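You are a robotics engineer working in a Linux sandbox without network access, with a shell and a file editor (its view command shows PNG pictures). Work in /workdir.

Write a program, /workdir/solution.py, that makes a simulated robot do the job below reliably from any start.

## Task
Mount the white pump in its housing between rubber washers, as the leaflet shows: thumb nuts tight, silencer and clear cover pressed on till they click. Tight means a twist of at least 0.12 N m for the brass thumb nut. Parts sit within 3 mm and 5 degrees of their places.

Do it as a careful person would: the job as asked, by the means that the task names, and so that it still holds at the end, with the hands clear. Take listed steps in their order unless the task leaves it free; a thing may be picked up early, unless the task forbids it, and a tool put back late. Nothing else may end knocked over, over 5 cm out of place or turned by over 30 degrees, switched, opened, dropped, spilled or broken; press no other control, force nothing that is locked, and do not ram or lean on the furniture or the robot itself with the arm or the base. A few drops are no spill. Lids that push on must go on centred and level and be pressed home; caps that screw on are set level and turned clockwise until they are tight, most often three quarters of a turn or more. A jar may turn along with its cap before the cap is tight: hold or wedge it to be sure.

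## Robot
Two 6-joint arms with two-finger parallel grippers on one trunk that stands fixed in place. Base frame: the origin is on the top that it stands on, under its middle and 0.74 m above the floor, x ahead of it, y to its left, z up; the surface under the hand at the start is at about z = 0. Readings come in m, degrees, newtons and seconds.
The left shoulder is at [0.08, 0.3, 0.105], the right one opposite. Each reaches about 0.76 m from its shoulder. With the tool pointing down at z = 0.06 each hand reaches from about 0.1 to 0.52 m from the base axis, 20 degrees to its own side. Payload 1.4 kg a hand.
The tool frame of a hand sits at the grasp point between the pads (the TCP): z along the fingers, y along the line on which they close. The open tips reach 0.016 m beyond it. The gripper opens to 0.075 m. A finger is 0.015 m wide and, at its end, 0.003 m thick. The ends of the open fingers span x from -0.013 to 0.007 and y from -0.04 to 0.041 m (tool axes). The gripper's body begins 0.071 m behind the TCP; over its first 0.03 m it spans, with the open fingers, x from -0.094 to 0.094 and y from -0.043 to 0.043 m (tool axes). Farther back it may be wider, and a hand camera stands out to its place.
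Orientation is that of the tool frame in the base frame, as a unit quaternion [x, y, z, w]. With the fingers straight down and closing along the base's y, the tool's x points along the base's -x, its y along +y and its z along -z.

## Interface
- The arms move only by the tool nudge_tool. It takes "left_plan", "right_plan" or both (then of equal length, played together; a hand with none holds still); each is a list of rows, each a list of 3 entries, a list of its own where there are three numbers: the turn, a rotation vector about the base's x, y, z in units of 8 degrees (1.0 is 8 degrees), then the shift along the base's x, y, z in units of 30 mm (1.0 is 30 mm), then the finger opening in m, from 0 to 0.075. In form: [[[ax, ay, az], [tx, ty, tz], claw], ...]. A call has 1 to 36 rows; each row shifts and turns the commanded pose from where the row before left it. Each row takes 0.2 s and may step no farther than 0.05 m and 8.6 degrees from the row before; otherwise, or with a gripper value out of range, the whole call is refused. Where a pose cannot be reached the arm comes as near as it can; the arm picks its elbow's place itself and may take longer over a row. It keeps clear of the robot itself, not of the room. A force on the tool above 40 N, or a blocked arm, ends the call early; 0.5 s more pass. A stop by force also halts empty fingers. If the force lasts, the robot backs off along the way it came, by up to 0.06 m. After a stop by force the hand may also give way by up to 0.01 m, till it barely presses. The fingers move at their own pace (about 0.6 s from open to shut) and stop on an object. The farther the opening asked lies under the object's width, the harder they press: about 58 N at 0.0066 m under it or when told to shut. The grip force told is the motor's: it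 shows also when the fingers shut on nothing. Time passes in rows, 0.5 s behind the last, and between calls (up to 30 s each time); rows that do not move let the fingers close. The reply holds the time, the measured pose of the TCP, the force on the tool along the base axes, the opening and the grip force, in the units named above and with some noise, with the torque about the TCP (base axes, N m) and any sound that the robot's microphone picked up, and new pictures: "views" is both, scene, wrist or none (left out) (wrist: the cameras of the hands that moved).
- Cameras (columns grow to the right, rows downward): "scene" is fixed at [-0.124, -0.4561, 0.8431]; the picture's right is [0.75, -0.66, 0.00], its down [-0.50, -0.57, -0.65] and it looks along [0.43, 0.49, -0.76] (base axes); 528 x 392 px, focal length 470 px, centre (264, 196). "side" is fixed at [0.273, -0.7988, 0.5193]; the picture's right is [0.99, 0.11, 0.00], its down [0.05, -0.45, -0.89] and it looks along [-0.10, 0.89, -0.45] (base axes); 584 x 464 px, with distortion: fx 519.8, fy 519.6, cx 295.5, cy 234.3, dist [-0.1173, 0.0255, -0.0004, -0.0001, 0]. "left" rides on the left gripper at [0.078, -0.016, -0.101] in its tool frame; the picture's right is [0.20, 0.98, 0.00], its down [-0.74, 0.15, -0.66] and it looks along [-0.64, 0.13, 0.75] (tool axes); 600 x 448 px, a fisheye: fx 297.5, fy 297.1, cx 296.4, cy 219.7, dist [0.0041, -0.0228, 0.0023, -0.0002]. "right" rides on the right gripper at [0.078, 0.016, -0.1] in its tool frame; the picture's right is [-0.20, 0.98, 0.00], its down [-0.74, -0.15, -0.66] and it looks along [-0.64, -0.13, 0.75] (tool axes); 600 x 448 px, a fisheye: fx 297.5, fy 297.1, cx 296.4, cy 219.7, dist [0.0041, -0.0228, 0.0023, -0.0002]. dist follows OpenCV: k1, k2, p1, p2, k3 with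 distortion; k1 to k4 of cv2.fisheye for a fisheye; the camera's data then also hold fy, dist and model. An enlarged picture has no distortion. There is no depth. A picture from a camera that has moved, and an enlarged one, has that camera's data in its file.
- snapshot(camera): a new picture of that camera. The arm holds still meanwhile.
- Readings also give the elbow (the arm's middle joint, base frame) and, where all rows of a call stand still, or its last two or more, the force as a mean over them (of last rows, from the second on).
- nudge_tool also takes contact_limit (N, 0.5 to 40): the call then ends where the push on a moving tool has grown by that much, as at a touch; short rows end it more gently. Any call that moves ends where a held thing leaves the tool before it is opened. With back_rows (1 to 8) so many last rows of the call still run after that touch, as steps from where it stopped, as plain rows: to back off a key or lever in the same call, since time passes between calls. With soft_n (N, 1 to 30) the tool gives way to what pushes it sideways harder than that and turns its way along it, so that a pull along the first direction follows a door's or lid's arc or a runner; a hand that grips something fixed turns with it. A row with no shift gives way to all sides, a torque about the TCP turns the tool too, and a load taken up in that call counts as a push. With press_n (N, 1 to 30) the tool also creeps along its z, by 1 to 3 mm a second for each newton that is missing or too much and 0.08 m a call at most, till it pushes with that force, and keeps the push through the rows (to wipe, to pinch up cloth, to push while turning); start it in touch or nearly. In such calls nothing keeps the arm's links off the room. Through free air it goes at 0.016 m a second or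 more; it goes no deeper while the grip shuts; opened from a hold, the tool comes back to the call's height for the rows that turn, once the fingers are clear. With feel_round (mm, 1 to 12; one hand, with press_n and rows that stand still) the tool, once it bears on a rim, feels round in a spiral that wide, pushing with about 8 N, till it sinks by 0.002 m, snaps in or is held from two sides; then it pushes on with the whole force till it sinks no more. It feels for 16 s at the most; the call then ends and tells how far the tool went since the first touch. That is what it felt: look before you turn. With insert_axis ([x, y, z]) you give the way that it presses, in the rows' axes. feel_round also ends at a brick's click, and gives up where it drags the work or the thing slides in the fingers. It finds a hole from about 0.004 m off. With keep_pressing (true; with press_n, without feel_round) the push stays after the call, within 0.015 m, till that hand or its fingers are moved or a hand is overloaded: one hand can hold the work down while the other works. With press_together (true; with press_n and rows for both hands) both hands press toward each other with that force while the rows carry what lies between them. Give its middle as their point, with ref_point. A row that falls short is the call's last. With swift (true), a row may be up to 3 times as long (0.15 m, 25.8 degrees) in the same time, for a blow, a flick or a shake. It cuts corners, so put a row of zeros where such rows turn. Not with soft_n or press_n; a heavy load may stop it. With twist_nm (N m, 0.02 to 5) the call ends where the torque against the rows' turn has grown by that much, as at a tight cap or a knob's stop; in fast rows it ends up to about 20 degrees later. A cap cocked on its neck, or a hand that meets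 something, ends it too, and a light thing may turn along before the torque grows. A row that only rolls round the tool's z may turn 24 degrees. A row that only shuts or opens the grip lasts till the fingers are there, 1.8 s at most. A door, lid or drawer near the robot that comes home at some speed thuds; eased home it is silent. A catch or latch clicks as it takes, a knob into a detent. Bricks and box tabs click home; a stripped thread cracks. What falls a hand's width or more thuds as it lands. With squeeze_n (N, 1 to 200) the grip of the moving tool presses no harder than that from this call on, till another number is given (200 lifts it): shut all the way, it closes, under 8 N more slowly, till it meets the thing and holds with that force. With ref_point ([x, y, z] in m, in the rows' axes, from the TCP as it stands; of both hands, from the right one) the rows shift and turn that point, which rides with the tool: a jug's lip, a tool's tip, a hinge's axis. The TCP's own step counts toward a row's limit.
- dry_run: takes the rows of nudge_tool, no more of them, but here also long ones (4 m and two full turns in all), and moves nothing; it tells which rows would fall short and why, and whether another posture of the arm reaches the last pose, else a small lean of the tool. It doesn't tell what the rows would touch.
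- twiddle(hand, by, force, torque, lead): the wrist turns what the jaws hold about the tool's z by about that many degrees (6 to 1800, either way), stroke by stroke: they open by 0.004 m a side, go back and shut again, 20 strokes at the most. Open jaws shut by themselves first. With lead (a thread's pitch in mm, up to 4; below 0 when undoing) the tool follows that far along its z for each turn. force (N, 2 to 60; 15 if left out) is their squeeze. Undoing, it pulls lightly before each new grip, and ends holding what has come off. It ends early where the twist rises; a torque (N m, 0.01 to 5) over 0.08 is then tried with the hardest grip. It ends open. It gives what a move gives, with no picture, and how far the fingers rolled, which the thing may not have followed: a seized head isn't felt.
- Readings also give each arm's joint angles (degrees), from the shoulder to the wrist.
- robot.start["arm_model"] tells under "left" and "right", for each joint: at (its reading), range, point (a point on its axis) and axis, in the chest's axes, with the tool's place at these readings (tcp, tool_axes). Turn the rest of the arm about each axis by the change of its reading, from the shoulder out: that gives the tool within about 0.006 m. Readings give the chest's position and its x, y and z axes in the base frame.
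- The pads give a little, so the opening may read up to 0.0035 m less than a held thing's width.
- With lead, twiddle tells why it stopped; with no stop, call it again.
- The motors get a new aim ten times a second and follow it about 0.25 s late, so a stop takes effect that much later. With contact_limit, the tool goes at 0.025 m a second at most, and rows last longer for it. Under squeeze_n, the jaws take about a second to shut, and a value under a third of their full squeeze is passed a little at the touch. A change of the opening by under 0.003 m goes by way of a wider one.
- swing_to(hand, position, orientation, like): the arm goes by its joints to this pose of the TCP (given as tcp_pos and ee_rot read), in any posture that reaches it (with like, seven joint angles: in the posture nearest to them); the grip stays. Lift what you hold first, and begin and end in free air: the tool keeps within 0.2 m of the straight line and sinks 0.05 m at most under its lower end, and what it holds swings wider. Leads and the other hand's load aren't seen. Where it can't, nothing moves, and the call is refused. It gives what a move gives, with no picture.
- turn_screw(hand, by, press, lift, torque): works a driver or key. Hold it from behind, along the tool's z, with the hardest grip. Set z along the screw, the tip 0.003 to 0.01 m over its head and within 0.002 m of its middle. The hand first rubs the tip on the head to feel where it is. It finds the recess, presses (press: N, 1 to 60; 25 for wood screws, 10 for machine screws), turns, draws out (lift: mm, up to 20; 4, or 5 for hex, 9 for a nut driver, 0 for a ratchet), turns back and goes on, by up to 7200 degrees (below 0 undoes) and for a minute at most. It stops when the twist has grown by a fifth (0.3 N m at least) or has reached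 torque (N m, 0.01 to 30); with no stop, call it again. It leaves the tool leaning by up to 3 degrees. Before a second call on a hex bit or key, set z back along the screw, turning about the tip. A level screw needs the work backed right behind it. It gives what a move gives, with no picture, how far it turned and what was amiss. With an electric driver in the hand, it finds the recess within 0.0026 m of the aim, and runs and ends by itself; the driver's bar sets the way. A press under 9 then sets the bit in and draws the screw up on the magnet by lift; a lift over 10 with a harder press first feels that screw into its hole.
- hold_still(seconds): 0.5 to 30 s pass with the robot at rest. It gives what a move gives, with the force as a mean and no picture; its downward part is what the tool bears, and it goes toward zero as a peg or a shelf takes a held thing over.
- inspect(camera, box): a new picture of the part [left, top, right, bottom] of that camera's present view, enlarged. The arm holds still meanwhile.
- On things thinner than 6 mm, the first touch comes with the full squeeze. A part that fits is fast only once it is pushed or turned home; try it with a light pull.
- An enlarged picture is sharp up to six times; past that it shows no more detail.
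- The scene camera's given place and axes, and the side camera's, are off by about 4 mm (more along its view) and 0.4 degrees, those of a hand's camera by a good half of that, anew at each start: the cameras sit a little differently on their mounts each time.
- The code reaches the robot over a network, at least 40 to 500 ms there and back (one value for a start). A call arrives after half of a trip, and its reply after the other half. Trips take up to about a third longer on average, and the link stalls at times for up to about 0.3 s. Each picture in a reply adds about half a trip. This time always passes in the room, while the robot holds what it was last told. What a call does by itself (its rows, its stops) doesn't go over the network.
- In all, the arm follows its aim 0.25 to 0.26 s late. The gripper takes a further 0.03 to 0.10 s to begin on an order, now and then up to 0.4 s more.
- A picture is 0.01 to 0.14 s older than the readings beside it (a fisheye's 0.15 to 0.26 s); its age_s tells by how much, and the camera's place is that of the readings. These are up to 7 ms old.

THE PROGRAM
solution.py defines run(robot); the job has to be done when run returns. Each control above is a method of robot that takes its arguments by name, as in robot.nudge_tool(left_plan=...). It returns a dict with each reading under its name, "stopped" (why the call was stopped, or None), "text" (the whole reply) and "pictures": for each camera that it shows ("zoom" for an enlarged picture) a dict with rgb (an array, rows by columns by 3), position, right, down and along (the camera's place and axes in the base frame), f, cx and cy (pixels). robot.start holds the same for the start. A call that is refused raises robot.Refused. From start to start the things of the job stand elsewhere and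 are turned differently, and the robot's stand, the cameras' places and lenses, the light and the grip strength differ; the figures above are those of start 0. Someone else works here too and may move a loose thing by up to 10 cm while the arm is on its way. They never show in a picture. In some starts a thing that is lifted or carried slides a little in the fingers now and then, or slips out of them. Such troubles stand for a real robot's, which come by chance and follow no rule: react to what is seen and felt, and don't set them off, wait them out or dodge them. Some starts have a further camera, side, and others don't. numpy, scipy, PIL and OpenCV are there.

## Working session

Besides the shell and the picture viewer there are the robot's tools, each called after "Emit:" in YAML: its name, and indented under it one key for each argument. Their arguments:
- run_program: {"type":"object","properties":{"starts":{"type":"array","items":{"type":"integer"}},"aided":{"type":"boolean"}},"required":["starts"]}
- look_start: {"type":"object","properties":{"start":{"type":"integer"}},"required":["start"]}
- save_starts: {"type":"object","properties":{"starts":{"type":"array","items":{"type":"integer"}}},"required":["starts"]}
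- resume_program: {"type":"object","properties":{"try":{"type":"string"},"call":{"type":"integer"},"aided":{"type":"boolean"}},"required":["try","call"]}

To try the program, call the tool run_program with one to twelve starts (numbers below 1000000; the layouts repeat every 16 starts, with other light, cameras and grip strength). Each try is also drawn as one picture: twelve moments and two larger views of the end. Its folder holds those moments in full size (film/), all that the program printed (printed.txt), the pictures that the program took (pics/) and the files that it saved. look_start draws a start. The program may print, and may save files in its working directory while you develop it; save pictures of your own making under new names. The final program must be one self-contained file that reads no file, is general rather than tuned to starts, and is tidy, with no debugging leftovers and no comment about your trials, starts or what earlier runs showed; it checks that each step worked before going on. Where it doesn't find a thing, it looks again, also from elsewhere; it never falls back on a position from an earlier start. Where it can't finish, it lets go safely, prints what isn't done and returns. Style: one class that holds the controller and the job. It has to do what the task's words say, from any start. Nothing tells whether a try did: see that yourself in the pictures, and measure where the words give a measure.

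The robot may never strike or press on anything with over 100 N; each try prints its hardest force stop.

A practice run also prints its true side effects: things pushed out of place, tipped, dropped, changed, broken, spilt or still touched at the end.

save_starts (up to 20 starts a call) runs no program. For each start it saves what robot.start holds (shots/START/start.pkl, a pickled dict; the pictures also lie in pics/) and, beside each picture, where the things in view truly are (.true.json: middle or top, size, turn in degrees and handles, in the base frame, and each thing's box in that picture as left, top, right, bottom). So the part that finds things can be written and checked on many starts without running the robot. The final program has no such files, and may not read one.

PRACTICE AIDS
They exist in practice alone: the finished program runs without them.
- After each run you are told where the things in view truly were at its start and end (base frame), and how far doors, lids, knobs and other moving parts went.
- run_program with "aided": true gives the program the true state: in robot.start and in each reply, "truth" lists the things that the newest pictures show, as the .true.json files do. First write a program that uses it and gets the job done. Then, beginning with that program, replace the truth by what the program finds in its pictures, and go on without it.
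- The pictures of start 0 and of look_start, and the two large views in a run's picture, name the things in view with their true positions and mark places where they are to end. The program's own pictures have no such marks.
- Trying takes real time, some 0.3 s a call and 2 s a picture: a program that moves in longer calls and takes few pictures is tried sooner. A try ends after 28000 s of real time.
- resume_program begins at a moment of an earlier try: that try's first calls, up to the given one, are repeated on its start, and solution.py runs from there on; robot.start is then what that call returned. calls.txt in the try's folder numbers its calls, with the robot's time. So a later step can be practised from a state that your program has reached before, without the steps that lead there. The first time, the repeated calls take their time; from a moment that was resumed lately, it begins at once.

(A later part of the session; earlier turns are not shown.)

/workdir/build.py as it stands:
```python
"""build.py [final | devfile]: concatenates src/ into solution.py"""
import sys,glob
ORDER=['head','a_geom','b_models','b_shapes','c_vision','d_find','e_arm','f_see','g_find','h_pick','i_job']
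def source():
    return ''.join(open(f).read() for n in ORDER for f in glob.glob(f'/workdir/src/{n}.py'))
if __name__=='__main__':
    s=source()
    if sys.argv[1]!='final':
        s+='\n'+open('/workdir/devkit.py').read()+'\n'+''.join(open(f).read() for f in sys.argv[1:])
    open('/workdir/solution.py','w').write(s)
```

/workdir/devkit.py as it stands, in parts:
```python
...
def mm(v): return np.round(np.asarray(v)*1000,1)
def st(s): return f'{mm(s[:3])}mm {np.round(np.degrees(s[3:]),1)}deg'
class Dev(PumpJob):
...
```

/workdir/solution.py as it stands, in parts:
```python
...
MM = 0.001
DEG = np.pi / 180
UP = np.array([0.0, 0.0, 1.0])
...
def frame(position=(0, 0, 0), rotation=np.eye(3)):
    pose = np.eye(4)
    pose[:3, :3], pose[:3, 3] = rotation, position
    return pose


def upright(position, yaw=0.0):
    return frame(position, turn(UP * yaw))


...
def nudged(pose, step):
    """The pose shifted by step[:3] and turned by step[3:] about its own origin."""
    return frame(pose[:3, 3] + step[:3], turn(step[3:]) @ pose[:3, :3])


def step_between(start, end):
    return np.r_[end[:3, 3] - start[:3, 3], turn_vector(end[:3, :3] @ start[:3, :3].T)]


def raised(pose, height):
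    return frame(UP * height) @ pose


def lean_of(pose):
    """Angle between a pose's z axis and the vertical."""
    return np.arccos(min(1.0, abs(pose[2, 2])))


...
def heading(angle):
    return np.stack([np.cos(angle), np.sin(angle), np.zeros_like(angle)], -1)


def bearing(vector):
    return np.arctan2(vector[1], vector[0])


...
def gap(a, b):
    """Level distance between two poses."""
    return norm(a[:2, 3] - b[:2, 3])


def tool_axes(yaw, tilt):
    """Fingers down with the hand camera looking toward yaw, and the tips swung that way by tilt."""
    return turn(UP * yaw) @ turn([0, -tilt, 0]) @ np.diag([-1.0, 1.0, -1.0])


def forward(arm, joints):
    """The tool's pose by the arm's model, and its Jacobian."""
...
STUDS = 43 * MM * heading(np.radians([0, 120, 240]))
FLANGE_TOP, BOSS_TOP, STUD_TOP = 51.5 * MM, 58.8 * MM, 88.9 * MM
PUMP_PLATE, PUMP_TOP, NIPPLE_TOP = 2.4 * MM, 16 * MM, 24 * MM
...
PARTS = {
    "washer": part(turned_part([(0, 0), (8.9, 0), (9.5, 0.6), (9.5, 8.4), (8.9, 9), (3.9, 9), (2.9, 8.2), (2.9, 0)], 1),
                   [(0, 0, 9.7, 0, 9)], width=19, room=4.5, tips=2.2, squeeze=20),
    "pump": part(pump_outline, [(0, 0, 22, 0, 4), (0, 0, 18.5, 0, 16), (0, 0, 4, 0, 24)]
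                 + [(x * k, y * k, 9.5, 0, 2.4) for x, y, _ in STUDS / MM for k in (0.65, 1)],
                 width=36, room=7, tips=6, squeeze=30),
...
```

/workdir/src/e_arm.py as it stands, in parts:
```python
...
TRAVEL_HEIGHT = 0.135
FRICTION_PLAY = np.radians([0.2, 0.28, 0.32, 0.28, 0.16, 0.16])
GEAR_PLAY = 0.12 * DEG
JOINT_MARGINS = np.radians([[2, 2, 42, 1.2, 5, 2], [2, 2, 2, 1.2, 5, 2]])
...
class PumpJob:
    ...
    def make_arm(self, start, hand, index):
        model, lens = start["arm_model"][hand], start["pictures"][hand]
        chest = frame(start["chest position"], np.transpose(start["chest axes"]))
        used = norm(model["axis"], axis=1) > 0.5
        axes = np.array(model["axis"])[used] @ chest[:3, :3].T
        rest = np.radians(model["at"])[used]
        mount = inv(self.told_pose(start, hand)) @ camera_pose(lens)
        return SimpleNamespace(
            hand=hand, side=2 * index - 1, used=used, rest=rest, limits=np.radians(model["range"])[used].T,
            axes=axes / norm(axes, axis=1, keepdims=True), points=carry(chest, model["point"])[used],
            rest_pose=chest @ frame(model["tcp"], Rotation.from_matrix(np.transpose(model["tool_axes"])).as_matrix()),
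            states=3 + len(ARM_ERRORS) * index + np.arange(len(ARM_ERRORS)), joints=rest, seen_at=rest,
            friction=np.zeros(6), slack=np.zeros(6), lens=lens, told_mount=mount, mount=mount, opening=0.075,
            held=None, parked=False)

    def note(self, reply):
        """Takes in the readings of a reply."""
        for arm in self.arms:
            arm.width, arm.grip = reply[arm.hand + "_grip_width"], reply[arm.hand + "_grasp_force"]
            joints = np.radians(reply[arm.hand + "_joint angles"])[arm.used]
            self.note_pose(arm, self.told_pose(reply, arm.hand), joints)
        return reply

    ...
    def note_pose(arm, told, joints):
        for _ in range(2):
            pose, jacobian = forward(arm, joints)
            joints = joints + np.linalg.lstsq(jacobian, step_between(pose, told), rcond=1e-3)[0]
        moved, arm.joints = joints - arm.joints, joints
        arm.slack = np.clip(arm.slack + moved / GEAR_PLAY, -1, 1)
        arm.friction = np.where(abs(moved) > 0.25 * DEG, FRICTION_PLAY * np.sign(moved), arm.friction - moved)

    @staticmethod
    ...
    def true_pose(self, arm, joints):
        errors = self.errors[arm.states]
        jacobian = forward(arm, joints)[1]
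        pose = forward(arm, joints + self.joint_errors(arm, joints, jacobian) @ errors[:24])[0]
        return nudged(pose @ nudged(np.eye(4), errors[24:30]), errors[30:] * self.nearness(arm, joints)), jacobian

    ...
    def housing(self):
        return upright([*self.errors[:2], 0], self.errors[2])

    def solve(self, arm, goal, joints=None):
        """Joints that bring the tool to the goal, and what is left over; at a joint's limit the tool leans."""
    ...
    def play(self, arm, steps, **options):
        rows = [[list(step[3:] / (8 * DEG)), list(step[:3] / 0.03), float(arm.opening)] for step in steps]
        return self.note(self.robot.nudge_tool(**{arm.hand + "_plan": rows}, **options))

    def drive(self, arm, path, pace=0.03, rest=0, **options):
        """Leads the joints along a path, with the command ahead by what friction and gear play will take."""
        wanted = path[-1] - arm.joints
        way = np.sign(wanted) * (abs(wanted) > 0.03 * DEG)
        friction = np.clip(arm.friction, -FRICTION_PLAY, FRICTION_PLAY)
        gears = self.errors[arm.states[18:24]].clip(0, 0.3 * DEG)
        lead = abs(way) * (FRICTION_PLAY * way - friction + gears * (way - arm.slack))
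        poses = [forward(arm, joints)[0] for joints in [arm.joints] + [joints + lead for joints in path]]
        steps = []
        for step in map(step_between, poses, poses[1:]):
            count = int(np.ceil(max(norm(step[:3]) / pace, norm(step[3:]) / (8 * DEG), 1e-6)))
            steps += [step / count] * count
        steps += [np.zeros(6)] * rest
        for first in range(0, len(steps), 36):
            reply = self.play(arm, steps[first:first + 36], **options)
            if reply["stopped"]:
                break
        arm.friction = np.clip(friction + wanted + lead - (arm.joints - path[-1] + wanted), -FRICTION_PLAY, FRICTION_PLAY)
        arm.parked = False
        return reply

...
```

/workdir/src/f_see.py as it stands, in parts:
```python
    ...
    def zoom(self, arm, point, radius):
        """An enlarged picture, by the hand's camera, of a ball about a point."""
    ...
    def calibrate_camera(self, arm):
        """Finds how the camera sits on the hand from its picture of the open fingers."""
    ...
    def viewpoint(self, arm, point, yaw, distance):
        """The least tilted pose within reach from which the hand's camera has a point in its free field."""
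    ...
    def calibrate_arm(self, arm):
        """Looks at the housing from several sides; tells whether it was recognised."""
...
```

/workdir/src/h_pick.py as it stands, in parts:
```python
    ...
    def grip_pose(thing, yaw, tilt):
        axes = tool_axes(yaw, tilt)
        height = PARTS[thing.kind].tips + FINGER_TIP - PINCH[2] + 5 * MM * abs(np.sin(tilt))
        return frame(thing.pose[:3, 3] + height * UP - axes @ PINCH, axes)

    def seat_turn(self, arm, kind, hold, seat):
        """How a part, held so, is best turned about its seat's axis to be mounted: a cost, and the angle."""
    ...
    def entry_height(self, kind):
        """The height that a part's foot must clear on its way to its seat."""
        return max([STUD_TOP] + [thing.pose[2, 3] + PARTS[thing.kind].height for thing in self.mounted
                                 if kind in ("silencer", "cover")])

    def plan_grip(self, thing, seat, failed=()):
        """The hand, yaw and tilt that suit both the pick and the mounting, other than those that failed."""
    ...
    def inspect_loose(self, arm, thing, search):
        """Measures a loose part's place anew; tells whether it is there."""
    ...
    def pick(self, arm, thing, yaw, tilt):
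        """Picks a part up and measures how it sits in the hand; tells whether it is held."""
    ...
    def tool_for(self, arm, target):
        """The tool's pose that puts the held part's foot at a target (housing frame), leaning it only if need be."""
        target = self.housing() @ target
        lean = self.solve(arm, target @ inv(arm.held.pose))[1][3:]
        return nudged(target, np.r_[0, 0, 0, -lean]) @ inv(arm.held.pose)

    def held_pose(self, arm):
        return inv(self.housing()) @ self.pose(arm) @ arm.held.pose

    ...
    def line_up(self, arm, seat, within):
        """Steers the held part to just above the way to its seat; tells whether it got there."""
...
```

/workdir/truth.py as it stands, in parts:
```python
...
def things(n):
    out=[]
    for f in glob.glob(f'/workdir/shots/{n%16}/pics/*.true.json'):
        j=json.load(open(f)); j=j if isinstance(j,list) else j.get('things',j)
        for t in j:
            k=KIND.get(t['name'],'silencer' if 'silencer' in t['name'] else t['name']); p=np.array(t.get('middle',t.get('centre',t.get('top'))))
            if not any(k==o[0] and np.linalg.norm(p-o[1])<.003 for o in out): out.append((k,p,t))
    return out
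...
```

```bash
cd /workdir && cat src/f_see.py src/h_pick.py
```

```text
    # ------------------------------------------------------------ seeing
    def camera(self, arm):
        return self.pose(arm) @ arm.mount

    def zoom(self, arm, point, radius):
        """An enlarged picture, by the hand's camera, of a ball about a point."""
        centre = carry(inv(self.camera(arm)), point)
        flat = centre[:2] / max(centre[2], 0.03)
        half = radius / max(centre[2], 0.03) * np.sqrt(1 + flat @ flat)
        corners = pixels(arm.lens, np.array([[*(flat + half * np.array([u, v])), 1] for u in (-1, 1) for v in (-1, 1)]))
        size = np.array(arm.lens["rgb"].shape[1::-1])
        low = np.clip([corners[:2, 0].max(), corners[::2, 1].max()], 0, size - 60)
        high = np.clip([corners[2:, 0].min(), corners[1::2, 1].min()], low + 60, size)
        picture = self.robot.inspect(camera=arm.hand, box=[int(edge) for edge in (*low, *high)])["pictures"]["zoom"]
        self.note_pose(arm, camera_pose(picture) @ inv(arm.told_mount), arm.joints)
        return picture

    @staticmethod
    def in_the_way(arm, with_load=True):
        """What hides the scene from the hand's camera, as convex pieces in the camera's frame."""
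        hulls = gripper_hulls(arm.width)
        if arm.held and with_load:
            hulls += hulls_of(arm.held.kind, arm.held.pose)[arm.held.kind == "cover":]
        return [carry(inv(arm.mount), hull) for hull in hulls]

    def calibrate_camera(self, arm):
        """Finds how the camera sits on the hand from its picture of the open fingers."""
        outline, tool = partial(finger_outline, opening=arm.width), inv(arm.told_mount)
        shifts = shift_grid(9 * MM, 0.5 * MM)
        shift = shifts[scan_outline(edge_view(arm.lens, blur=2), outline, tool, shifts).argmax()]
        step = np.r_[tool[:3, :3].T @ shift, 0, 0, 0]
        for picture in (arm.lens, self.zoom(arm, self.pose(arm)[:3, 3], 0.062)):
            fit = fit_outline(edge_view(picture), outline, lambda step: tool @ nudged(np.eye(4), step),
                              spread(3 * MM, 0.3 * DEG), step, (4, 3, 2, 2, 1.5, 1, 1))
            step = fit.step
        if fit.score > 0.5:
            arm.mount = inv(tool @ nudged(np.eye(4), step))
        return fit.score > 0.5

    def housing_slopes(self, arm):
        """Lets the filter's local error fade with the way gone, and tells how its states move the tool against
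        the housing."""
        local, keep = arm.states[30:], self.nearness(arm, arm.joints)
        self.errors[local] *= keep
        self.doubt[local] *= keep
        self.doubt[:, local] *= keep
        self.doubt[local, local] += (1.1 - keep ** 2) * ARM_ERRORS[30:] ** 2
        arm.seen_at = arm.joints
        pose, jacobian = self.true_pose(arm, arm.joints)
        slopes = np.zeros((6, len(self.errors)))
        slopes[:, arm.states] = np.hstack([jacobian @ self.joint_errors(arm, arm.joints, jacobian),
                                           np.kron(np.eye(2), pose[:3, :3]), np.eye(6)])
        slopes[:2, :2] = -np.eye(2)
        slopes[:, 2] = -np.r_[np.cross(UP, pose[:3, 3] - self.housing()[:3, 3]), UP]
        return slopes

    def fit_housing(self, arm, picture):
        """Corrects the filter by a picture of the housing; tells whether the housing was recognised."""
        outline = partial(housing_outline, bulk=[piece for thing in self.mounted for piece in bulk_of(thing)])
        view, slopes = edge_view(picture, self.in_the_way(arm)), self.housing_slopes(arm)
        pose, housing, prior = self.pose(arm), self.housing(), slopes @ self.doubt @ slopes.T

        def pose_of(step):
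            return inv(nudged(pose, step) @ arm.mount) @ housing

        fit = fit_outline(view, outline, pose_of, 4 * prior, widths=(6, 4, 3, 2, 1.5, 1, 1))
        if fit.score < 0.45 or np.trace(prior[:3, :3]) > (8 * MM) ** 2:
            blurred, shifts = edge_view(picture, self.in_the_way(arm), 3), shift_grid(0.045, 1.5 * MM)
            scores = scan_outline(blurred, outline, pose_of(np.zeros(6)), shifts @ (pose @ arm.mount)[:3, :3])
            fits = [fit_outline(view, outline, pose_of, 4 * prior + spread(3 * MM, DEG), np.r_[-shift, 0, 0, 0],
                                (14, 12, 10, 8, 6, 4, 3, 2, 1.5, 1, 1)) for shift in peaks(shifts, scores, 5, 6 * MM)]
            fit = max(fits + [fit], key=lambda fit: fit.score)
        if fit.score < 0.4:
            return False
        gain = self.doubt @ slopes.T @ inv(prior)
        self.errors += gain @ fit.step
        self.doubt -= gain @ (prior - inv(inv(prior) + fit.information)) @ gain.T
        self.errors[arm.states[30:]] += step_between(
            self.pose(arm), self.housing() @ inv(housing) @ nudged(pose, fit.step))
        return True

    def fit_part(self, arm, picture, kind, pose, prior, search=0.0, bulk=()):
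        """Fits a part near a pose in the world, after a search so far around it. Returns its pose and its score."""
        camera, blockers = self.camera(arm), self.in_the_way(arm, with_load=False)
        view, starts = edge_view(picture, blockers), [pose]

        def outline(eye):
            rows = PARTS[kind].outline(eye)
            rows[:, 10] = unhidden(carry(pose, eye), np.c_[carry(pose, rows[:, :3]), rows[:, 3:]], bulk)[:, 10]
            return rows

        if search:
            blurred, shifts = edge_view(picture, blockers, 2.5), shift_grid(search, 0.7 * MM)
            turns = [pose @ upright(0, yaw) for yaw in (np.radians(np.arange(0, 120, 3)) if kind == "pump" else [0])]
            scores = np.array([scan_outline(blurred, outline, inv(camera) @ turned, shifts @ camera[:3, :3])
                               for turned in turns])
            found = peaks(np.c_[shifts, scores.argmax(0) * 1e-9], scores.max(0), 3, 3 * MM)
            starts = [frame(shift[:3]) @ turns[round(shift[3] * 1e9)] for shift in found]
        results = []
        for start in starts:
            fit = fit_outline(view, outline, lambda step: inv(camera) @ nudged(start, step), prior,
                              widths=(8, 6, 4, 3, 2, 1.5, 1, 1))
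            results.append((nudged(start, fit.step), fit.score * min(1, fit.shown / 0.3)))
        return max(results, key=lambda result: result[1])

    def viewpoint(self, arm, point, yaw, distance):
        """The least tilted pose within reach from which the hand's camera has a point in its free field."""
        sight = arm.mount[:3, 3] + distance * np.array([-np.sin(20 * DEG), 0, np.cos(20 * DEG)])
        for tilt in np.radians(np.arange(0, 56, 8)):
            axes = tool_axes(yaw, tilt)
            pose = frame(point - axes @ sight, axes)
            pose[2, 3] = max(pose[2, 3], TRAVEL_HEIGHT + 0.01)
            if self.reaches(arm, pose):
                return pose
        return None

    def calibrate_arm(self, arm):
        """Looks at the housing from several sides; tells whether it was recognised."""
        seen = 0
        for swing, distance in ((0, 0.26), (45, 0.22), (-45, 0.22), (0, 0.34)):
            middle = self.housing()[:3, 3] + 0.04 * UP
            pose = self.viewpoint(arm, middle, bearing(middle - arm.points[0]) + swing * DEG, distance)
            if pose is not None:
                self.travel(arm, pose)
                self.play(arm, [np.zeros(6)])
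                seen += self.fit_housing(arm, self.zoom(arm, middle, 0.11 if seen else 0.14))
        return seen >= 2

    # ------------------------------------------------------------ picking up
    def obstacles(self, besides=None):
        housing = self.housing()
        fixed = [(0, 0, 65 * MM, 0, BOSS_TOP)] + STUD_BULK + [piece for thing in self.mounted for piece in bulk_of(thing)]
        fixed += [(x, y, 30 * MM, 0, 6 * MM) for x in (-55 * MM, 0, 55 * MM) for y in (-55 * MM, 0, 55 * MM)]
        return ([(*carry(housing, [x, y, 0])[:2], *rest) for x, y, *rest in fixed] + FIXTURES
                + [piece for thing in self.loose if thing is not besides for piece in bulk_of(thing)])

    @staticmethod
    def grip_pose(thing, yaw, tilt):
        axes = tool_axes(yaw, tilt)
        height = PARTS[thing.kind].tips + FINGER_TIP - PINCH[2] + 5 * MM * abs(np.sin(tilt))
        return frame(thing.pose[:3, 3] + height * UP - axes @ PINCH, axes)

    def seat_turn(self, arm, kind, hold, seat):
        """How a part, held so, is best turned about its seat's axis to be mounted: a cost, and the angle."""
        entry = self.housing() @ raised(seat, self.entry_height(kind) + 6 * MM - seat[2, 3])
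        radial = bearing(entry[:3, 3] - arm.points[0])
        straight = radial - bearing(-(entry @ inv(hold))[:3, 0])
        turns = np.radians([0, 120, 240]) if kind == "pump" else straight + np.radians(np.arange(-105, 106, 15))
        for angle in sorted(turns, key=lambda angle: abs(wrapped(angle - straight))):
            if self.reaches(arm, entry @ upright(0, angle) @ inv(hold)):
                return abs(wrapped(angle - straight)) / DEG / 15, angle
        return np.inf, straight

    def entry_height(self, kind):
        """The height that a part's foot must clear on its way to its seat."""
        return max([STUD_TOP] + [thing.pose[2, 3] + PARTS[thing.kind].height for thing in self.mounted
                                 if kind in ("silencer", "cover")])

    def plan_grip(self, thing, seat, failed=()):
        """The hand, yaw and tilt that suit both the pick and the mounting, other than those that failed."""
        obstacles, points = self.obstacles(thing), gripper_points(PARTS[thing.kind].opening)
        choices = []
        for arm in self.arms:
            offset = (thing.pose[:3, 3] - arm.points[0])[:2]
            for swing in range(-105, 106, 15):
                yaw = bearing(offset) + swing * DEG
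                repeat = sum(15 * np.cos(yaw - other) ** 2 for other in failed)
                choices += [(10 * norm(offset) + abs(swing) / 15 + abs(tilt) + repeat, arm, yaw, tilt * DEG)
                            for tilt in (0, 2, 4, 7, 10, 14, 18, 24, 30, -8, -16, -24, -32) if norm(offset) < 0.62]
        best, at_seat = (np.inf, None), {}
        for cost, arm, yaw, tilt in sorted(choices, key=lambda choice: choice[0]):
            if cost >= best[0]:
                break
            grip = self.grip_pose(thing, yaw, tilt)
            room = min(clearance(carry(raised(grip, lift), points), obstacles) for lift in (0, 0.02, 0.04))
            eye = carry(raised(grip, 0.04), arm.mount[:3, 3])
            rim = thing.pose[:3, 3] + PARTS[thing.kind].width / 2 * heading(np.arange(6.0))
            hidden = 1 - unhidden(eye, edge_rows(rim, UP, UP), obstacles)[:, 10].mean()
            cost += 2 * max(0, 8 - room / MM) + 30 * (room < 2 * MM) + 20 * hidden
            key = (arm.hand, tilt, yaw if thing.kind == "pump" else 0)
            if cost + at_seat.get(key, 0) < best[0] and self.reaches(arm, raised(grip, 5 * MM)):
                if key not in at_seat:
                    at_seat[key] = self.seat_turn(arm, thing.kind, inv(grip) @ thing.pose, seat)[0]
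                best = min(best, (cost + at_seat[key], (arm, yaw, tilt)), key=lambda choice: choice[0])
        return best[1]

    def inspect_loose(self, arm, thing, search):
        """Measures a loose part's place anew; tells whether it is there."""
        shape = PARTS[thing.kind]
        picture = self.zoom(arm, thing.pose[:3, 3] + UP * shape.height / 2, 1.2 * shape.radius + search + 4 * MM)
        prior = spread([2 * MM, 2 * MM, 3 * MM if search > 5 * MM else MM], [DEG, DEG, 3 * DEG])
        pose, score = self.fit_part(arm, picture, thing.kind, thing.pose, prior, search)
        if score > 0.4:
            thing.pose = pose
        return score > 0.4

    def pick(self, arm, thing, yaw, tilt):
        """Picks a part up and measures how it sits in the hand; tells whether it is held."""
        shape = PARTS[thing.kind]
        arm.opening = shape.opening
        self.travel(arm, raised(self.grip_pose(thing, yaw, tilt), shape.height - shape.tips + 0.025))
        self.play(arm, [np.zeros(6)])
        if not self.inspect_loose(arm, thing, 0.016):
            return False
        self.settle(arm, raised(self.grip_pose(thing, yaw, tilt), shape.height - shape.tips + 4 * MM))
        if not self.inspect_loose(arm, thing, 3 * MM):
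            return False
        self.settle(arm, self.grip_pose(thing, yaw, tilt))
        self.set_opening(arm, 0.0, squeeze_n=shape.squeeze)
        self.play(arm, [np.zeros(6)] * 2)
        hold = inv(self.pose(arm)) @ thing.pose
        hold[1, 3] -= carry(hold, UP * shape.tips)[1]
        arm.held = SimpleNamespace(kind=thing.kind, pose=hold)
        self.line(arm, raised(self.pose(arm), 0.03), pace=0.008, rest=1)
        self.loose = [other for other in self.loose if other is not thing]
        picture = self.zoom(arm, carry(self.pose(arm) @ hold, UP * shape.height / 2), 1.2 * shape.radius + 5 * MM)
        return self.fit_held(arm, picture, spread([0.8 * MM, 0.5 * MM, 0.6 * MM], [0.7 * DEG, 1.5 * DEG, 2 * DEG]))

    def fit_held(self, arm, picture, prior):
        """Measures how the part sits in the hand, given the prior in the tool's frame; tells whether it is seen."""
        pose = self.pose(arm)
        axes = np.kron(np.eye(2), pose[:3, :3])
        found, score = self.fit_part(arm, picture, arm.held.kind, pose @ arm.held.pose, axes @ prior @ axes.T)
        if score > 0.35:
            arm.held.pose = inv(pose) @ found
        return score > 0.35

    # ------------------------------------------------------------ mounting
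    def tool_for(self, arm, target):
        """The tool's pose that puts the held part's foot at a target (housing frame), leaning it only if need be."""
        target = self.housing() @ target
        lean = self.solve(arm, target @ inv(arm.held.pose))[1][3:]
        return nudged(target, np.r_[0, 0, 0, -lean]) @ inv(arm.held.pose)

    def held_pose(self, arm):
        return inv(self.housing()) @ self.pose(arm) @ arm.held.pose

    def look_at_housing(self, arm):
        middle = 0.7 * carry(self.housing(), 0.05 * UP) + 0.3 * self.pose(arm)[:3, 3]
        picture = self.zoom(arm, middle, 0.085)
        return picture if self.fit_housing(arm, picture) else None

    def line_up(self, arm, seat, within):
        """Steers the held part to just above the way to its seat; tells whether it got there."""
        above = raised(seat, self.entry_height(arm.held.kind) + 2.5 * MM - seat[2, 3])
        for attempt in range(6):
            picture = self.look_at_housing(arm)
            if picture is None:
                return False
            self.fit_held(arm, picture, spread([0.3 * MM, 0.3 * MM, 0.2 * MM], [0.2 * DEG, 0.3 * DEG, 0.5 * DEG]))
            miss = step_between(self.held_pose(arm), above)
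            if attempt and norm(miss[:2]) < within * (1 + 0.15 * attempt) and abs(miss[2]) < 2 * MM:
                return True
            self.settle(arm, self.tool_for(arm, above), 0.6 * within, 6)
        return True
```

```bash
cd /workdir && cat devkit.py rp.py x1.py x2.py x3.py truth.py mos.py; python truth.py | head -80
```

```text
import pickle, time, traceback, os
np.set_printoptions(linewidth=200, suppress=True, precision=2)
def _pack(r):
    d={k:v for k,v in r.items() if k!='pictures'}
    d['pictures']={c:{**p,'rgb':cv2.imencode('.png',p['rgb'])[1]} for c,p in r.get('pictures',{}).items()}
    return d
def _unpack(r):
    return {**r,'pictures':{c:{**p,'rgb':cv2.imdecode(p['rgb'],1)} for c,p in r['pictures'].items()}}
class Recorder:
    def __init__(s,robot): s._r=robot; s.start=robot.start; s.Refused=robot.Refused; s.log=[('start',{},_pack(robot.start))]; s.pics=0
    def __getattr__(s,name):
        def call(**kw):
            try: r=getattr(s._r,name)(**kw)
            except s.Refused as e: s.log.append((name,kw,str(e))); print('REFUSED',name,e); raise
            s.log.append((name,kw,_pack(r))); s.pics+=len(r.get('pictures',{}))
            if r.get('stopped'): print(f'  #{len(s.log)-1} {name} stopped:',r['stopped'])
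            for line in r.get('text','').split('\n'):
                if 'sound' in line or 'heard' in line: print(f'  #{len(s.log)-1}',line)
            return r
        return call
    def save(s): pickle.dump(s.log,open('log.pkl','wb'))
class EndOfLog(BaseException): pass
class Replay:
    class Refused(Exception): pass
    def __init__(s,path,stop=None): s.L=pickle.load(open(path,'rb')); s.start=_unpack(s.L[0][2]); s.log=[0]; s.stop=stop or len(s.L); s.pics=0
    def __getattr__(s,name):
        def call(**kw):
            i=len(s.log)
            if i>=s.stop or s.L[i][0]!=name: raise EndOfLog(i)
            s.log.append(0)
            if isinstance(s.L[i][2],str): raise s.Refused(s.L[i][2])
            return _unpack(s.L[i][2])
        return call
    def save(s): pass
def overlay(view,outline,pose,size=400,text=''):
    sp=drawn(view,outline,pose)[1]
    if not len(sp): sp=np.array([[0,0],[600,600.]])
    lo,hi=sp.min(0).clip(0,600),sp.max(0).clip(0,600); c=(lo+hi)/2; w=max((hi-lo).max()*.62,20); sc=size/2/w
    M=np.array([[sc,0,size/2-c[0]*sc],[0,sc,size/2-c[1]*sc]])
    im=cv2.warpAffine((255*(view['rgb'][:,:,::-1]/255.)**.7).astype(np.uint8),M,(size,size),flags=cv2.INTER_CUBIC)
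    for u,fr in zip(np.clip(sp*sc+M[:,2],-999,9999),sample(view['free'],sp)): cv2.circle(im,tuple(np.round(u*16).astype(int)),12,(0,0,255) if fr>.5 else (255,128,0),-1,cv2.LINE_AA,4)
    cv2.putText(im,text,(3,13),0,.45,(0,255,0),1,cv2.LINE_AA); return im
FITS=[]; _fit=fit_outline
def fit_outline(view,outline,pose_of,*a,**k):
    f=_fit(view,outline,pose_of,*a,**k); FITS.append((f.score,view,outline,pose_of(f.step),f)); return f
def mm(v): return np.round(np.asarray(v)*1000,1)
def st(s): return f'{mm(s[:3])}mm {np.round(np.degrees(s[3:]),1)}deg'
class Dev(PumpJob):
    out='.'
    def n(self): return len(self.robot.log)-1
    def shot(self,tag):
        if FITS:
            sc,v,o,T,f=max(FITS,key=lambda x:x[0]); os.makedirs(self.out+'/fit',exist_ok=True)
            cv2.imwrite(f'{self.out}/fit/{self.n():04d}_{tag}.jpg',overlay(v,o,T,text=f'{self.n()} {tag} {sc:.2f} {f.shown:.2f}')); k=len(FITS); FITS.clear(); return f'{sc:.2f}/{f.shown:.2f}'+(f' x{k}' if k>1 else '')
    def calibrate_camera(self,arm):
        r=super().calibrate_camera(arm); del FITS[:-1]; print(f'#{self.n()} mount',arm.hand,self.shot('fingers'),st(step_between(arm.told_mount,arm.mount))); return r
    def fit_housing(self,arm,picture):
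        a=inv(self.housing())@self.pose(arm); r=super().fit_housing(arm,picture)
        print(f'#{self.n()} housing',arm.hand,self.shot('housing'),st(step_between(a,inv(self.housing())@self.pose(arm))),'' if r else 'FAILED'); return r
    def fit_part(self,arm,picture,kind,pose,*a,**k):
        r=super().fit_part(arm,picture,kind,pose,*a,**k); print(f'#{self.n()} {kind}',self.shot(kind),'at',mm(r[0][:3,3]),'moved',st(step_between(pose,r[0]))); return r
    def settle(self,arm,goal,*a,**k):
        n=self.n(); super().settle(arm,goal,*a,**k); print(f'#{self.n()} settle x{self.n()-n}',st(step_between(goal,self.pose(arm))))
def run(robot):
    rec=robot if isinstance(robot,Replay) else Recorder(robot); t=time.time()
    try: main(rec)
    except Exception: traceback.print_exc(); print(traceback.format_exc())
    finally: rec.save(); print('calls',len(rec.log),'pics',rec.pics,'real',round(time.time()-t),'cpu',round(time.process_time()))
"""rp.py RUN [stop] [own]: replays a run's log through the run's own solution.py (or the current one if 'cur')"""
import sys,glob,os
def load_run(run,cur=False):
    d=glob.glob(f'/workdir/runs/{run}*')[0]; ns={'__name__':'sol'}
    exec(compile(open('/workdir/solution.py' if cur else d+'/solution.py').read(),'solution.py','exec'),ns); ns['Dev'].out='/workdir/tmp'
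    return d,ns
def replay(d,ns,stop=None):
    try: ns['run'](ns['Replay'](d+'/log.pkl',stop))
    except ns['EndOfLog'] as e: print('end of log',e)
if __name__=='__main__':
    d,ns=load_run(sys.argv[1],'cur' in sys.argv); replay(d,ns,int(sys.argv[2]) if len(sys.argv)>2 and sys.argv[2].isdigit() else None)
def truth_things(start):
    KIND={'thick rubber washer':'washer','white pump':'pump','brass thumb nut':'nut','clear pump cover':'cover','black pump housing':'housing'}
    return [SimpleNamespace(kind=KIND.get(t['name'],'silencer' if 'silencer' in t['name'] else t['name']),pose=upright([*t['centre'][:2],t['foot_top_z'][0]])) for t in start['truth']]
SURVEY=[(0,(0.30,-0.08),45),(0,(0.15,-0.12),110),(0,(0.36,-0.30),0),(0,(0.21,-0.36),70),(0,(0.28,-0.48),-35),(1,(0.22,0.08),-60),(1,(0.38,0.12),-30),(1,(0.40,0.30),0)]
def main(robot):
    j=Dev(robot); T=truth_things(robot.start); H=[t for t in T if t.kind=='housing'][0]
    j.errors[:2]=H.pose[:2,3]+[.012,-.015]
    for arm in j.arms: j.calibrate_camera(arm)
    for arm in j.arms: j.calibrate_arm(arm); print(j.errors[:3]*1000,np.degrees(j.errors[arm.states[:24]]).reshape(4,6))
    for i,p,yaw in SURVEY:
        arm=j.arms[i]; v=j.viewpoint(arm,np.array([*p,0]),yaw*DEG,.3)
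        if v is None: print('no view',p); continue
        j.travel(arm,v); r=j.play(arm,[np.zeros(6)],views='wrist'); print('view',p,mm(j.camera(arm)[:3,3]),lean_of(v)/DEG,mm(step_between(v,j.pose(arm))[:3]))
        robot.log[-1][2]['camera']=j.camera(arm); robot.log[-1][2]['blockers']=j.in_the_way(arm)
    j.park(arm); robot.snapshot(camera='scene')
def truth_things(start):
    KIND={'thick rubber washer':'washer','white pump':'pump','brass thumb nut':'nut','clear pump cover':'cover','black pump housing':'housing'}
    return [SimpleNamespace(kind=KIND.get(t['name'],'silencer' if 'silencer' in t['name'] else t['name']),pose=upright([*t['centre'][:2],t['foot_top_z'][0]])) for t in start['truth']]
def report(j,arm,tag,seat,r):
    p=j.held_pose(arm); print(f'#{j.n()}',tag,st(step_between(seat,p)),'F',r[arm.hand+'_ft_force'],'w',arm.width,arm.grip)
def prepare(robot):
    j=Dev(robot); T=truth_things(robot.start); H=[t for t in T if t.kind=='housing'][0]
    j.errors[:2]=H.pose[:2,3]; j.doubt[0,0]=j.doubt[1,1]=.002**2; j.loose=[t for t in T if t.kind in PARTS]
    for arm in j.arms: j.calibrate_camera(arm)
    for arm in j.arms: j.calibrate_arm(arm); print(j.errors[:3]*1000,np.degrees(j.errors[arm.states[:24]]))
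    return j
def put(j,kind,seat,offset=(0,0,0)):
    thing=min([t for t in j.loose if t.kind==kind],key=lambda t:gap(t.pose,j.housing()))
    arm,yaw,tilt=j.plan_grip(thing,seat); print('==',kind,arm.hand,'yaw',yaw/DEG,'tilt',tilt/DEG)
    ok=j.pick(arm,thing,yaw,tilt)
    if kind=='pump' and arm.held is None: ok=j.pick(arm,thing,yaw,tilt)
    print('pick',ok,arm.width,arm.grip,st(step_between(frame((0,0,0),np.diag([-1.,1,-1])),arm.held.pose)))
    seat=seat@upright(0,j.seat_turn(arm,kind,arm.held.pose,seat)[1]); top=j.entry_height(kind)
    j.travel(arm,j.tool_for(arm,raised(seat,top+.014-seat[2,3]))); j.play(arm,[np.zeros(6)])
    aim=frame(offset)@seat
    print('line up',j.line_up(arm,aim,.4*MM),st(step_between(seat,j.held_pose(arm))))
    for z in list(np.arange(top,top-.007,-.002))+[seat[2,3]+.003,seat[2,3],seat[2,3]-.002]:
        r=j.line(arm,j.tool_for(arm,raised(aim,z-seat[2,3])),pace=.003,rest=1); report(j,arm,f'to {z*1000:.1f}',seat,r)
    j.set_opening(arm,PARTS[kind].opening); arm.held=None
    j.line(arm,raised(j.pose(arm),.035),pace=.01,rest=1)
    pic=j.look_at_housing(arm); p,s=j.fit_part(arm,pic,kind,j.housing()@seat,spread(MM,DEG)); print('seated',s,st(step_between(seat,inv(j.housing())@p)))
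    j.mounted.append(SimpleNamespace(kind=kind,pose=seat))
def main(robot):
    j=prepare(robot)
    for stud,off in zip(STUDS,(0,.001,.0018)): put(j,'washer',frame(stud+UP*BOSS_TOP),(0,off,0))
    put(j,'pump',frame(UP*(BOSS_TOP+.009)))
    for stud in STUDS: put(j,'washer',frame(stud+UP*(BOSS_TOP+.009+PUMP_PLATE)))
def main(robot):
    j=Dev(robot); arm=j.arms[0]; told=lambda: forward(arm,arm.joints)[0]
    j.line(arm,raised(j.pose(arm),.02))
    g=frame([.30,-.05,.135],tool_axes(45*DEG,8*DEG)); j.line(arm,g); R=turn(UP*45*DEG)
    p0=told(); c=np.zeros(3)
    def watch(n,tag):
        out=[]
        for i in range(n):
            r=j.play(arm,[np.zeros(6)]); out.append(np.r_[(told()[:3,3]-p0[:3,3]-c)@R*1000,np.array(r['right_ft_force'])@R[:,0]])
        out=np.array(out); print(tag,'t',r['t']); [print('   ',k,np.round(v,1)) for k,v in zip(('rad','tan','z  ','Fr '),out.T)]
    watch(20,'rest')
    for d in ([1,0,0],[-1,0,0],[0,1,0],[0,-1,0],[0,0,-10],[0,0,10],[10,0,0],[-10,0,0]):
        s=R@d*MM; c+=s; j.play(arm,[np.r_[s,0,0,0]]); print('first',np.round((told()[:3,3]-p0[:3,3]-c)@R*1000,1)); watch(7,str(d))
    for i in range(3):
        r=j.note(robot.hold_still(seconds=3)); print(np.round((told()[:3,3]-p0[:3,3]-c)@R*1000,1))
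    print(r['text'])
    print(robot.dry_run(right_plan=[[[0,0,0],[-5,-9.5,-3.5],.03]])['text'])
import json,glob,numpy as np
KIND={'thick rubber washer':'washer','white pump':'pump','brass thumb nut':'nut','clear pump cover':'cover','black pump housing':'housing','yellow washer carrier':'carrier'}
def things(n):
    out=[]
    for f in glob.glob(f'/workdir/shots/{n%16}/pics/*.true.json'):
        j=json.load(open(f)); j=j if isinstance(j,list) else j.get('things',j)
        for t in j:
            k=KIND.get(t['name'],'silencer' if 'silencer' in t['name'] else t['name']); p=np.array(t.get('middle',t.get('centre',t.get('top'))))
            if not any(k==o[0] and np.linalg.norm(p-o[1])<.003 for o in out): out.append((k,p,t))
    return out
if __name__=='__main__':
    print(open(glob.glob('shots/0/pics/*scene.true.json')[0]).read()[:900])
    for n in range(16):
        T=things(n); print(n,' | '.join(k[:3]+' '+' '.join('%d,%d'%tuple(o[1][:2]*1000) for o in T if o[0]==k) for k in('housing','leaflet','carrier','pump','nut','silencer','cover')),len([o for o in T if o[0]=='washer']))
    print([o[2] for o in T if o[0]=='leaflet'])
import sys, cv2, numpy as np
def mosaic(files, out, cols=3, scale=1.0, label=True):
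    ims=[cv2.imread(f) if isinstance(f,str) else f for f in files]
    ims=[cv2.resize(i,None,fx=scale,fy=scale,interpolation=cv2.INTER_AREA if scale<1 else cv2.INTER_CUBIC) for i in ims]
    H=max(i.shape[0] for i in ims); W=max(i.shape[1] for i in ims)
    rows=(len(ims)+cols-1)//cols
    m=np.zeros((H*rows,W*cols,3),np.uint8)
    for j,im in enumerate(ims):
        im=im.copy()
        if label and isinstance(files[j],str):
            cv2.putText(im,files[j].split('/')[-1],(4,14),cv2.FONT_HERSHEY_SIMPLEX,0.45,(0,0,255),1)
        m[(j//cols)*H:(j//cols)*H+im.shape[0],(j%cols)*W:(j%cols)*W+im.shape[1]]=im
    cv2.imwrite(out,m)
if __name__=='__main__':
    mosaic(sys.argv[4:],sys.argv[1],int(sys.argv[2]),float(sys.argv[3]))
{"time_s": 0.0, "things": [{"name": "thick rubber washer", "centre": [0.292, 0.201, 0.01], "size": [0.019, 0.019, 0.009], "yaw": -112.0, "tilt": 0, "foot_top_z": [0.005, 0.014], "box": [206, 179, 214, 187]}, {"name": "thick rubber washer", "centre": [0.276, 0.162, 0.01], "size": [0.019, 0.019, 0.009], "yaw": -112.0, "tilt": 0, "foot_top_z": [0.005, 0.014], "box": [210, 191, 219, 200]}, {"name": "thick rubber washer", "centre": [0.26, 0.123, 0.01], "size": [0.019, 0.019, 0.009], "yaw": -112.0, "tilt": 0, "foot_top_z": [0.005, 0.014], "box": [215, 204, 223, 213]}, {"name": "thick rubber washer", "centre": [0.331, 0.185, 0.01], "size": [0.019, 0.019, 0.009], "yaw": -112.0, "tilt": 0, "foot_top_z": [0.005, 0.014], "box": [223, 175, 231, 183]}, {"name": "thick rubber washer", "centre": [0.314, 0.146, 0.01], "size": [0.019, 0.019, 0.009], "yaw": -112.0, "tilt": 0, "foot_top_z": [0.005, 0.014],
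0 hou 320,-20 | lea 614,-20 | car 295,154 | pum 443,236 | nut 148,-51 189,-220 172,-174 | sil 148,-232 | cov 377,-216 6
1 hou 320,-20 | lea 617,-37 | car 222,210 | pum 389,264 | nut 170,-119 327,-136 242,-185 | sil 124,-181 | cov 355,-240 6
2 hou 320,-20 | lea 614,-20 | car 307,152 | pum 442,198 | nut 371,-150 197,-107 223,-203 | sil 183,-252 | cov 414,-275 6
3 hou 320,-20 | lea 619,-41 | car 233,203 | pum 414,151 | nut 276,-169 119,-171 195,-220 | sil 144,-337 | cov 435,-214 6
4 hou 320,-20 | lea 606,-14 | car 262,141 | pum 390,133 | nut 328,-122 214,-226 179,-174 | sil 356,-357 | cov 363,-228 6
5 hou 320,-70 | lea 618,-66 | car 189,134 | pum 401,85 | nut 195,-195 210,-279 263,-198 | sil 232,-410 | cov 382,-293 6
6 hou 320,-70 | lea 614,-70 | car 190,135 | pum 336,149 | nut 135,-125 203,-263 269,-203 | sil 251,-267 | cov 386,-267 6
7 hou 320,-20 | lea 596,-56 | car 175,100 | pum 350,157 | nut 164,-159 172,-88 205,-226 | sil 328,-332 | cov 356,-205 6
8 hou 320,-120 | lea 614,-120 | car 200,86 | pum 383,31 | nut 321,-310 158,-266 190,-380 | sil 384,-428 | cov 420,-296 6
9 hou 320,-20 | lea 614,-20 | car 184,149 | pum 421,196 | nut 188,-50 262,-147 191,-218 | sil 388,-372 | cov 377,-250 6
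10 hou 320,-20 | lea 608,-101 | car 213,155 | pum 410,164 | nut 167,-30 269,-128 147,-155 | sil 224,-296 | cov 384,-202 6
11 hou 320,30 | lea 614,30 | car 198,192 | pum 369,322 | nut 173,-95 192,-151 309,-215 | sil 265,-174 | cov 433,-225 6
12 hou 320,-120 | lea 615,-51 | car 255,55 | pum 413,24 | nut 287,-229 200,-215 266,-289 | sil 127,-377 | cov 410,-298 6
13 hou 320,-220 | lea 618,-279 | car 169,-61 | pum 395,-18 | nut 203,-329 195,-447 201,-515 | sil 114,-421 | cov 372,-500 6
14 hou 320,-20 | lea 600,-99 | car 233,156 | pum 538,185 | nut 193,-104 165,-153 244,-193 | sil 146,-262 | cov 382,-257 6
15 hou 320,-120 | lea 614,-120 | car 215,104 | pum 345,54 | nut 165,-103 250,-254 244,-327 | sil 251,-436 | cov 386,-310 6
[{'name': 'leaflet', 'centre': [0.614, -0.12, 0.133], 'size': [0.42, 0.193, 0.265], 'yaw': -90.0, 'tilt': 0, 'foot_top_z': [0.0, 0.265], 'box': [426, 146, 538, 359]}]
```

View /workdir/start0/pics/000_scene.png

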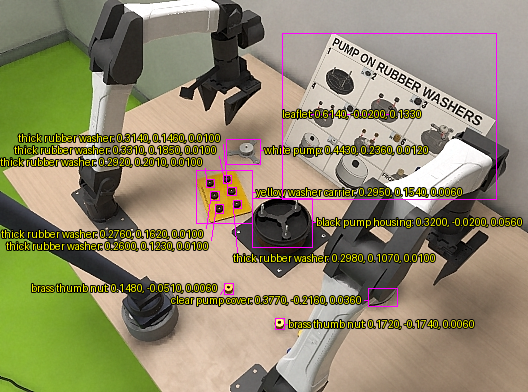

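```bash
cd /workdir && python - <<'EOF'
import re
p='src/e_arm.py'; s=open(p).read()
s=s.replace("FRICTION_PLAY = np.radians([0.2, 0.28, 0.32, 0.28, 0.16, 0.16])\n","")
s=s.replace("            friction=np.zeros(6), slack=np.zeros(6), lens=lens, told_mount=mount, mount=mount, opening=0.075,\n            held=None, parked=False)",
            "            slack=np.zeros(6), lens=lens, told_mount=mount, mount=mount, opening=0.075, held=None, parked=False)")
s=s.replace("""        moved, arm.joints = joints - arm.joints, joints
        arm.slack = np.clip(arm.slack + moved / GEAR_PLAY, -1, 1)
        arm.friction = np.where(abs(moved) > 0.25 * DEG, FRICTION_PLAY * np.sign(moved), arm.friction - moved)
""","""        arm.slack, arm.joints = np.clip(arm.slack + (joints - arm.joints) / GEAR_PLAY, -1, 1), joints
""")
i=s.index("    def drive(self")
s=s[:i]+'''    def drive(self, arm, path, pace=0.03, rest=1, **options):
        """Leads the joints along a path, with the command ahead by what the gears' play will take."""
        poses, slack = [forward(arm, arm.joints)[0]], arm.slack
        gears = self.errors[arm.states[18:24]].clip(0, 0.3 * DEG)
        for before, joints in zip([arm.joints] + path, path):
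            slack = np.clip(slack + 2 * (joints - before) / GEAR_PLAY, -1, 1)
            poses.append(forward(arm, joints + gears * (slack - arm.slack))[0])
        steps = []
        for step in map(step_between, poses, poses[1:]):
            count = int(np.ceil(max(norm(step[:3]) / pace, norm(step[3:]) / (8 * DEG), 1e-6)))
            steps += [step / count] * count
        steps += [np.zeros(6)] * rest
        arm.parked = False
        for first in range(0, len(steps), 36):
            reply = self.play(arm, steps[first:first + 36], **options)
            if reply["stopped"]:
                break
        return reply

    def straight(self, arm, joints, goal):
        """The path of joints that takes the tool straight to a true pose."""
        start, path = self.true_pose(arm, joints)[0], []
        step = step_between(start, goal)
        count = int(np.ceil(max(norm(step[:3]) / 0.025, norm(step[3:]) / (7 * DEG), 1e-6)))
        for share in np.arange(1, count + 1) / count:
            joints = self.solve(arm, nudged(start, share * step), joints)[0]
            path.append(joints)
        return path

    def line(self, arm, goal, **options):
        return self.drive(arm, self.straight(arm, arm.joints, goal), **options)

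    def settle(self, arm, goal, within=MM, tries=3):
        """Moves to a pose in free air and corrects until the readings agree with it."""
        for _ in range(tries):
            self.line(arm, goal, pace=0.015)
            miss = step_between(self.pose(arm), goal)
            if norm(miss[:3] * [1, 1, 0.7]) < within and norm(miss[3:]) < DEG:
                break

    def travel(self, arm, goal, **options):
        """Goes up to a safe height, swings across by the joints, and comes straight down to the goal."""
        for other in self.arms:
            if other is not arm and not other.parked:
                self.park(other)
        return self.cross(arm, goal, **options)

    def cross(self, arm, goal, **options):
        height = TRAVEL_HEIGHT + (PARTS[arm.held.kind].tips if arm.held else 0)
        path, start = [arm.joints], self.pose(arm)
        if start[2, 3] < height - 0.01:
            path += self.straight(arm, arm.joints, raised(start, height - start[2, 3]))
            path.append(path[-1])
        end = self.solve(arm, raised(goal, max(0, height - goal[2, 3])))[0]
        count = int(np.ceil(max(abs(end - path[-1]) / np.radians([4, 4, 4, 6, 6, 7])) + 1e-6))
        for joints in np.linspace(path[-1], end, count + 1)[1:]:
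            pose = self.true_pose(arm, joints)[0]
            path.append(self.solve(arm, raised(pose, max(0, height - pose[2, 3])), joints)[0])
        if goal[2, 3] < height:
            path += [path[-1]] + self.straight(arm, path[-1], goal)
        return self.drive(arm, path[1:], **options)

    def park(self, arm):
        yaw = 30 * DEG * arm.side
        self.cross(arm, frame(arm.points[0] * [1, 1, 0] + 0.25 * heading(yaw) + 0.17 * UP, tool_axes(yaw, 10 * DEG)))
        arm.parked = True

    def set_opening(self, arm, opening, rows=3, **options):
        arm.opening = opening
        return self.play(arm, [np.zeros(6)] * rows, **options)
'''
open(p,'w').write(s)

p='src/f_see.py'; s=open(p).read()
s=s.replace("                self.play(arm, [np.zeros(6)])\n","")
open(p,'w').write(s)

p='src/h_pick.py'; s=open(p).read()
s=s.replace("        self.play(arm, [np.zeros(6)])\n","")
s=s.replace("""        self.settle(arm, raised(self.grip_pose(thing, yaw, tilt), shape.height - shape.tips + 4 * MM))
""","""        self.settle(arm, raised(self.grip_pose(thing, yaw, tilt), shape.height - shape.tips + 4 * MM), 2 * MM)
""")
s=s.replace("""        self.set_opening(arm, 0.0, squeeze_n=shape.squeeze)
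        self.play(arm, [np.zeros(6)] * 2)
""","""        self.set_opening(arm, 0.0, 5, squeeze_n=shape.squeeze)
""")
s=s.replace("pace=0.008, rest=1)","pace=0.008)")
s=s.replace("self.settle(arm, self.tool_for(arm, above), 0.6 * within, 6)","self.settle(arm, self.tool_for(arm, above), 0.8 * within)")
open(p,'w').write(s)

p='devkit.py'; s=open(p).read()
s=s.replace("    def n(self): return len(self.robot.log)-1\n","""    base=0
    def n(self): return self.base+len(self.robot.log)-1
    def dump(self,tag=''):
        d={k:v for k,v in self.__dict__.items() if k!='robot'}; d['base']=self.n(); pickle.dump(d,open(f'{self.out}/state_{self.n():04d}.pkl','wb')); print(f'#{self.n()} STATE',tag)
    @classmethod
    def load(cls,robot,run,call):
        import glob
        j=cls.__new__(cls); j.__dict__.update(pickle.load(open(glob.glob(f'/workdir/runs/{run}*/state_{call:04d}.pkl')[0],'rb'))); j.robot=robot
        if 'right_tcp_pos' in robot.start: j.note(robot.start)
        return j
""")
open(p,'w').write(s)
EOF
cat > xlib.py <<'EOF'
def truth_things(start):
    KIND={'thick rubber washer':'washer','white pump':'pump','brass thumb nut':'nut','clear pump cover':'cover','black pump housing':'housing'}
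    return [SimpleNamespace(kind=KIND.get(t['name'],'silencer' if 'silencer' in t['name'] else t['name']),pose=upright([*t['centre'][:2],t['foot_top_z'][0]])) for t in start['truth']]
def report(j,arm,tag,seat,r):
    p=j.held_pose(arm); print(f'#{j.n()}',tag,st(step_between(seat,p)),'F',r[arm.hand+'_ft_force'],'w',arm.width,arm.grip)
def prepare(robot,start):
    import sys; sys.path.insert(0,'/workdir'); import truth
    T=[SimpleNamespace(kind=k,pose=upright([*p[:2],t['foot_top_z'][0]])) for k,p,t in truth.things(start)]
    j=Dev(robot); H=[t for t in T if t.kind=='housing'][0]
    j.errors[:2]=H.pose[:2,3]; j.doubt[0,0]=j.doubt[1,1]=.002**2; j.loose=[t for t in T if t.kind in PARTS]
    for arm in j.arms: j.calibrate_camera(arm)
    for arm in j.arms: j.calibrate_arm(arm); print(j.errors[:3]*1000,np.degrees(j.errors[arm.states[:24]]))
    return j
def grab(j,kind,seat):
    thing=min([t for t in j.loose if t.kind==kind],key=lambda t:gap(t.pose,j.housing()))
    arm,yaw,tilt=j.plan_grip(thing,seat); print('==',kind,arm.hand,'yaw',yaw/DEG,'tilt',tilt/DEG)
    ok=j.pick(arm,thing,yaw,tilt)
    if kind=='pump':
        arm.held
    print('pick',ok,arm.width,arm.grip,st(step_between(frame((0,0,0),np.diag([-1.,1,-1])),arm.held.pose)) if arm.held else None)
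    return arm
def bring(j,arm,seat,within=.9*MM):
    kind=arm.held.kind
    seat=seat@upright(0,j.seat_turn(arm,kind,arm.held.pose,seat)[1]); top=j.entry_height(kind)
    j.travel(arm,j.tool_for(arm,raised(seat,top+.014-seat[2,3])))
    print('line up',j.line_up(arm,seat,within),st(step_between(seat,j.held_pose(arm))))
    return seat
def put(j,kind,seat):
    arm=grab(j,kind,seat); seat=bring(j,arm,seat,.9*MM if kind=='washer' else .7*MM)
    r=j.line(arm,j.tool_for(arm,raised(seat,-.001)),pace=.003); report(j,arm,'down',seat,r)
    j.set_opening(arm,PARTS[kind].opening); arm.held=None
    j.line(arm,raised(j.pose(arm),.035),pace=.01)
    j.mounted.append(SimpleNamespace(kind=kind,pose=seat))
EOF
cat > x4.py <<'EOF'
def main(robot):
    j=prepare(robot,0)
    for stud in STUDS: put(j,'washer',frame(stud+UP*BOSS_TOP))
    pump=[t for t in j.loose if t.kind=='pump'][0]
    arm=j.arms[1]; j.travel(arm,j.viewpoint(arm,pump.pose[:3,3],bearing(pump.pose[:3,3]-arm.points[0]),.2)); j.inspect_loose(arm,pump,.02)
    put(j,'pump',frame(UP*(BOSS_TOP+.009)))
    for stud in STUDS: put(j,'washer',frame(stud+UP*(BOSS_TOP+.009+PUMP_PLATE)))
    arm=j.arms[0]
    for kind in ('nut','silencer','cover'):
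        t=min([t for t in j.loose if t.kind==kind],key=lambda t:gap(t.pose,j.housing()))
        b=bearing(t.pose[:3,3]-arm.points[0])
        for sw in (0,60,-60):
            v=j.viewpoint(arm,t.pose[:3,3]+UP*PARTS[kind].height/2,b+sw*DEG,.17)
            print(kind,sw,None if v is None else (mm(v[:3,3]),lean_of(v)/DEG))
            if v is not None and kind!='cover': j.travel(arm,v); j.inspect_loose(arm,t,.015); j.zoom(arm,t.pose[:3,3]+UP*.007,.02)
    j.play(arm,[np.zeros(6)]); j.dump('stack')
EOF
python build.py xlib.py x4.py && python -c "import ast;ast.parse(open('solution.py').read())" && echo ok
```

```text
ok
```

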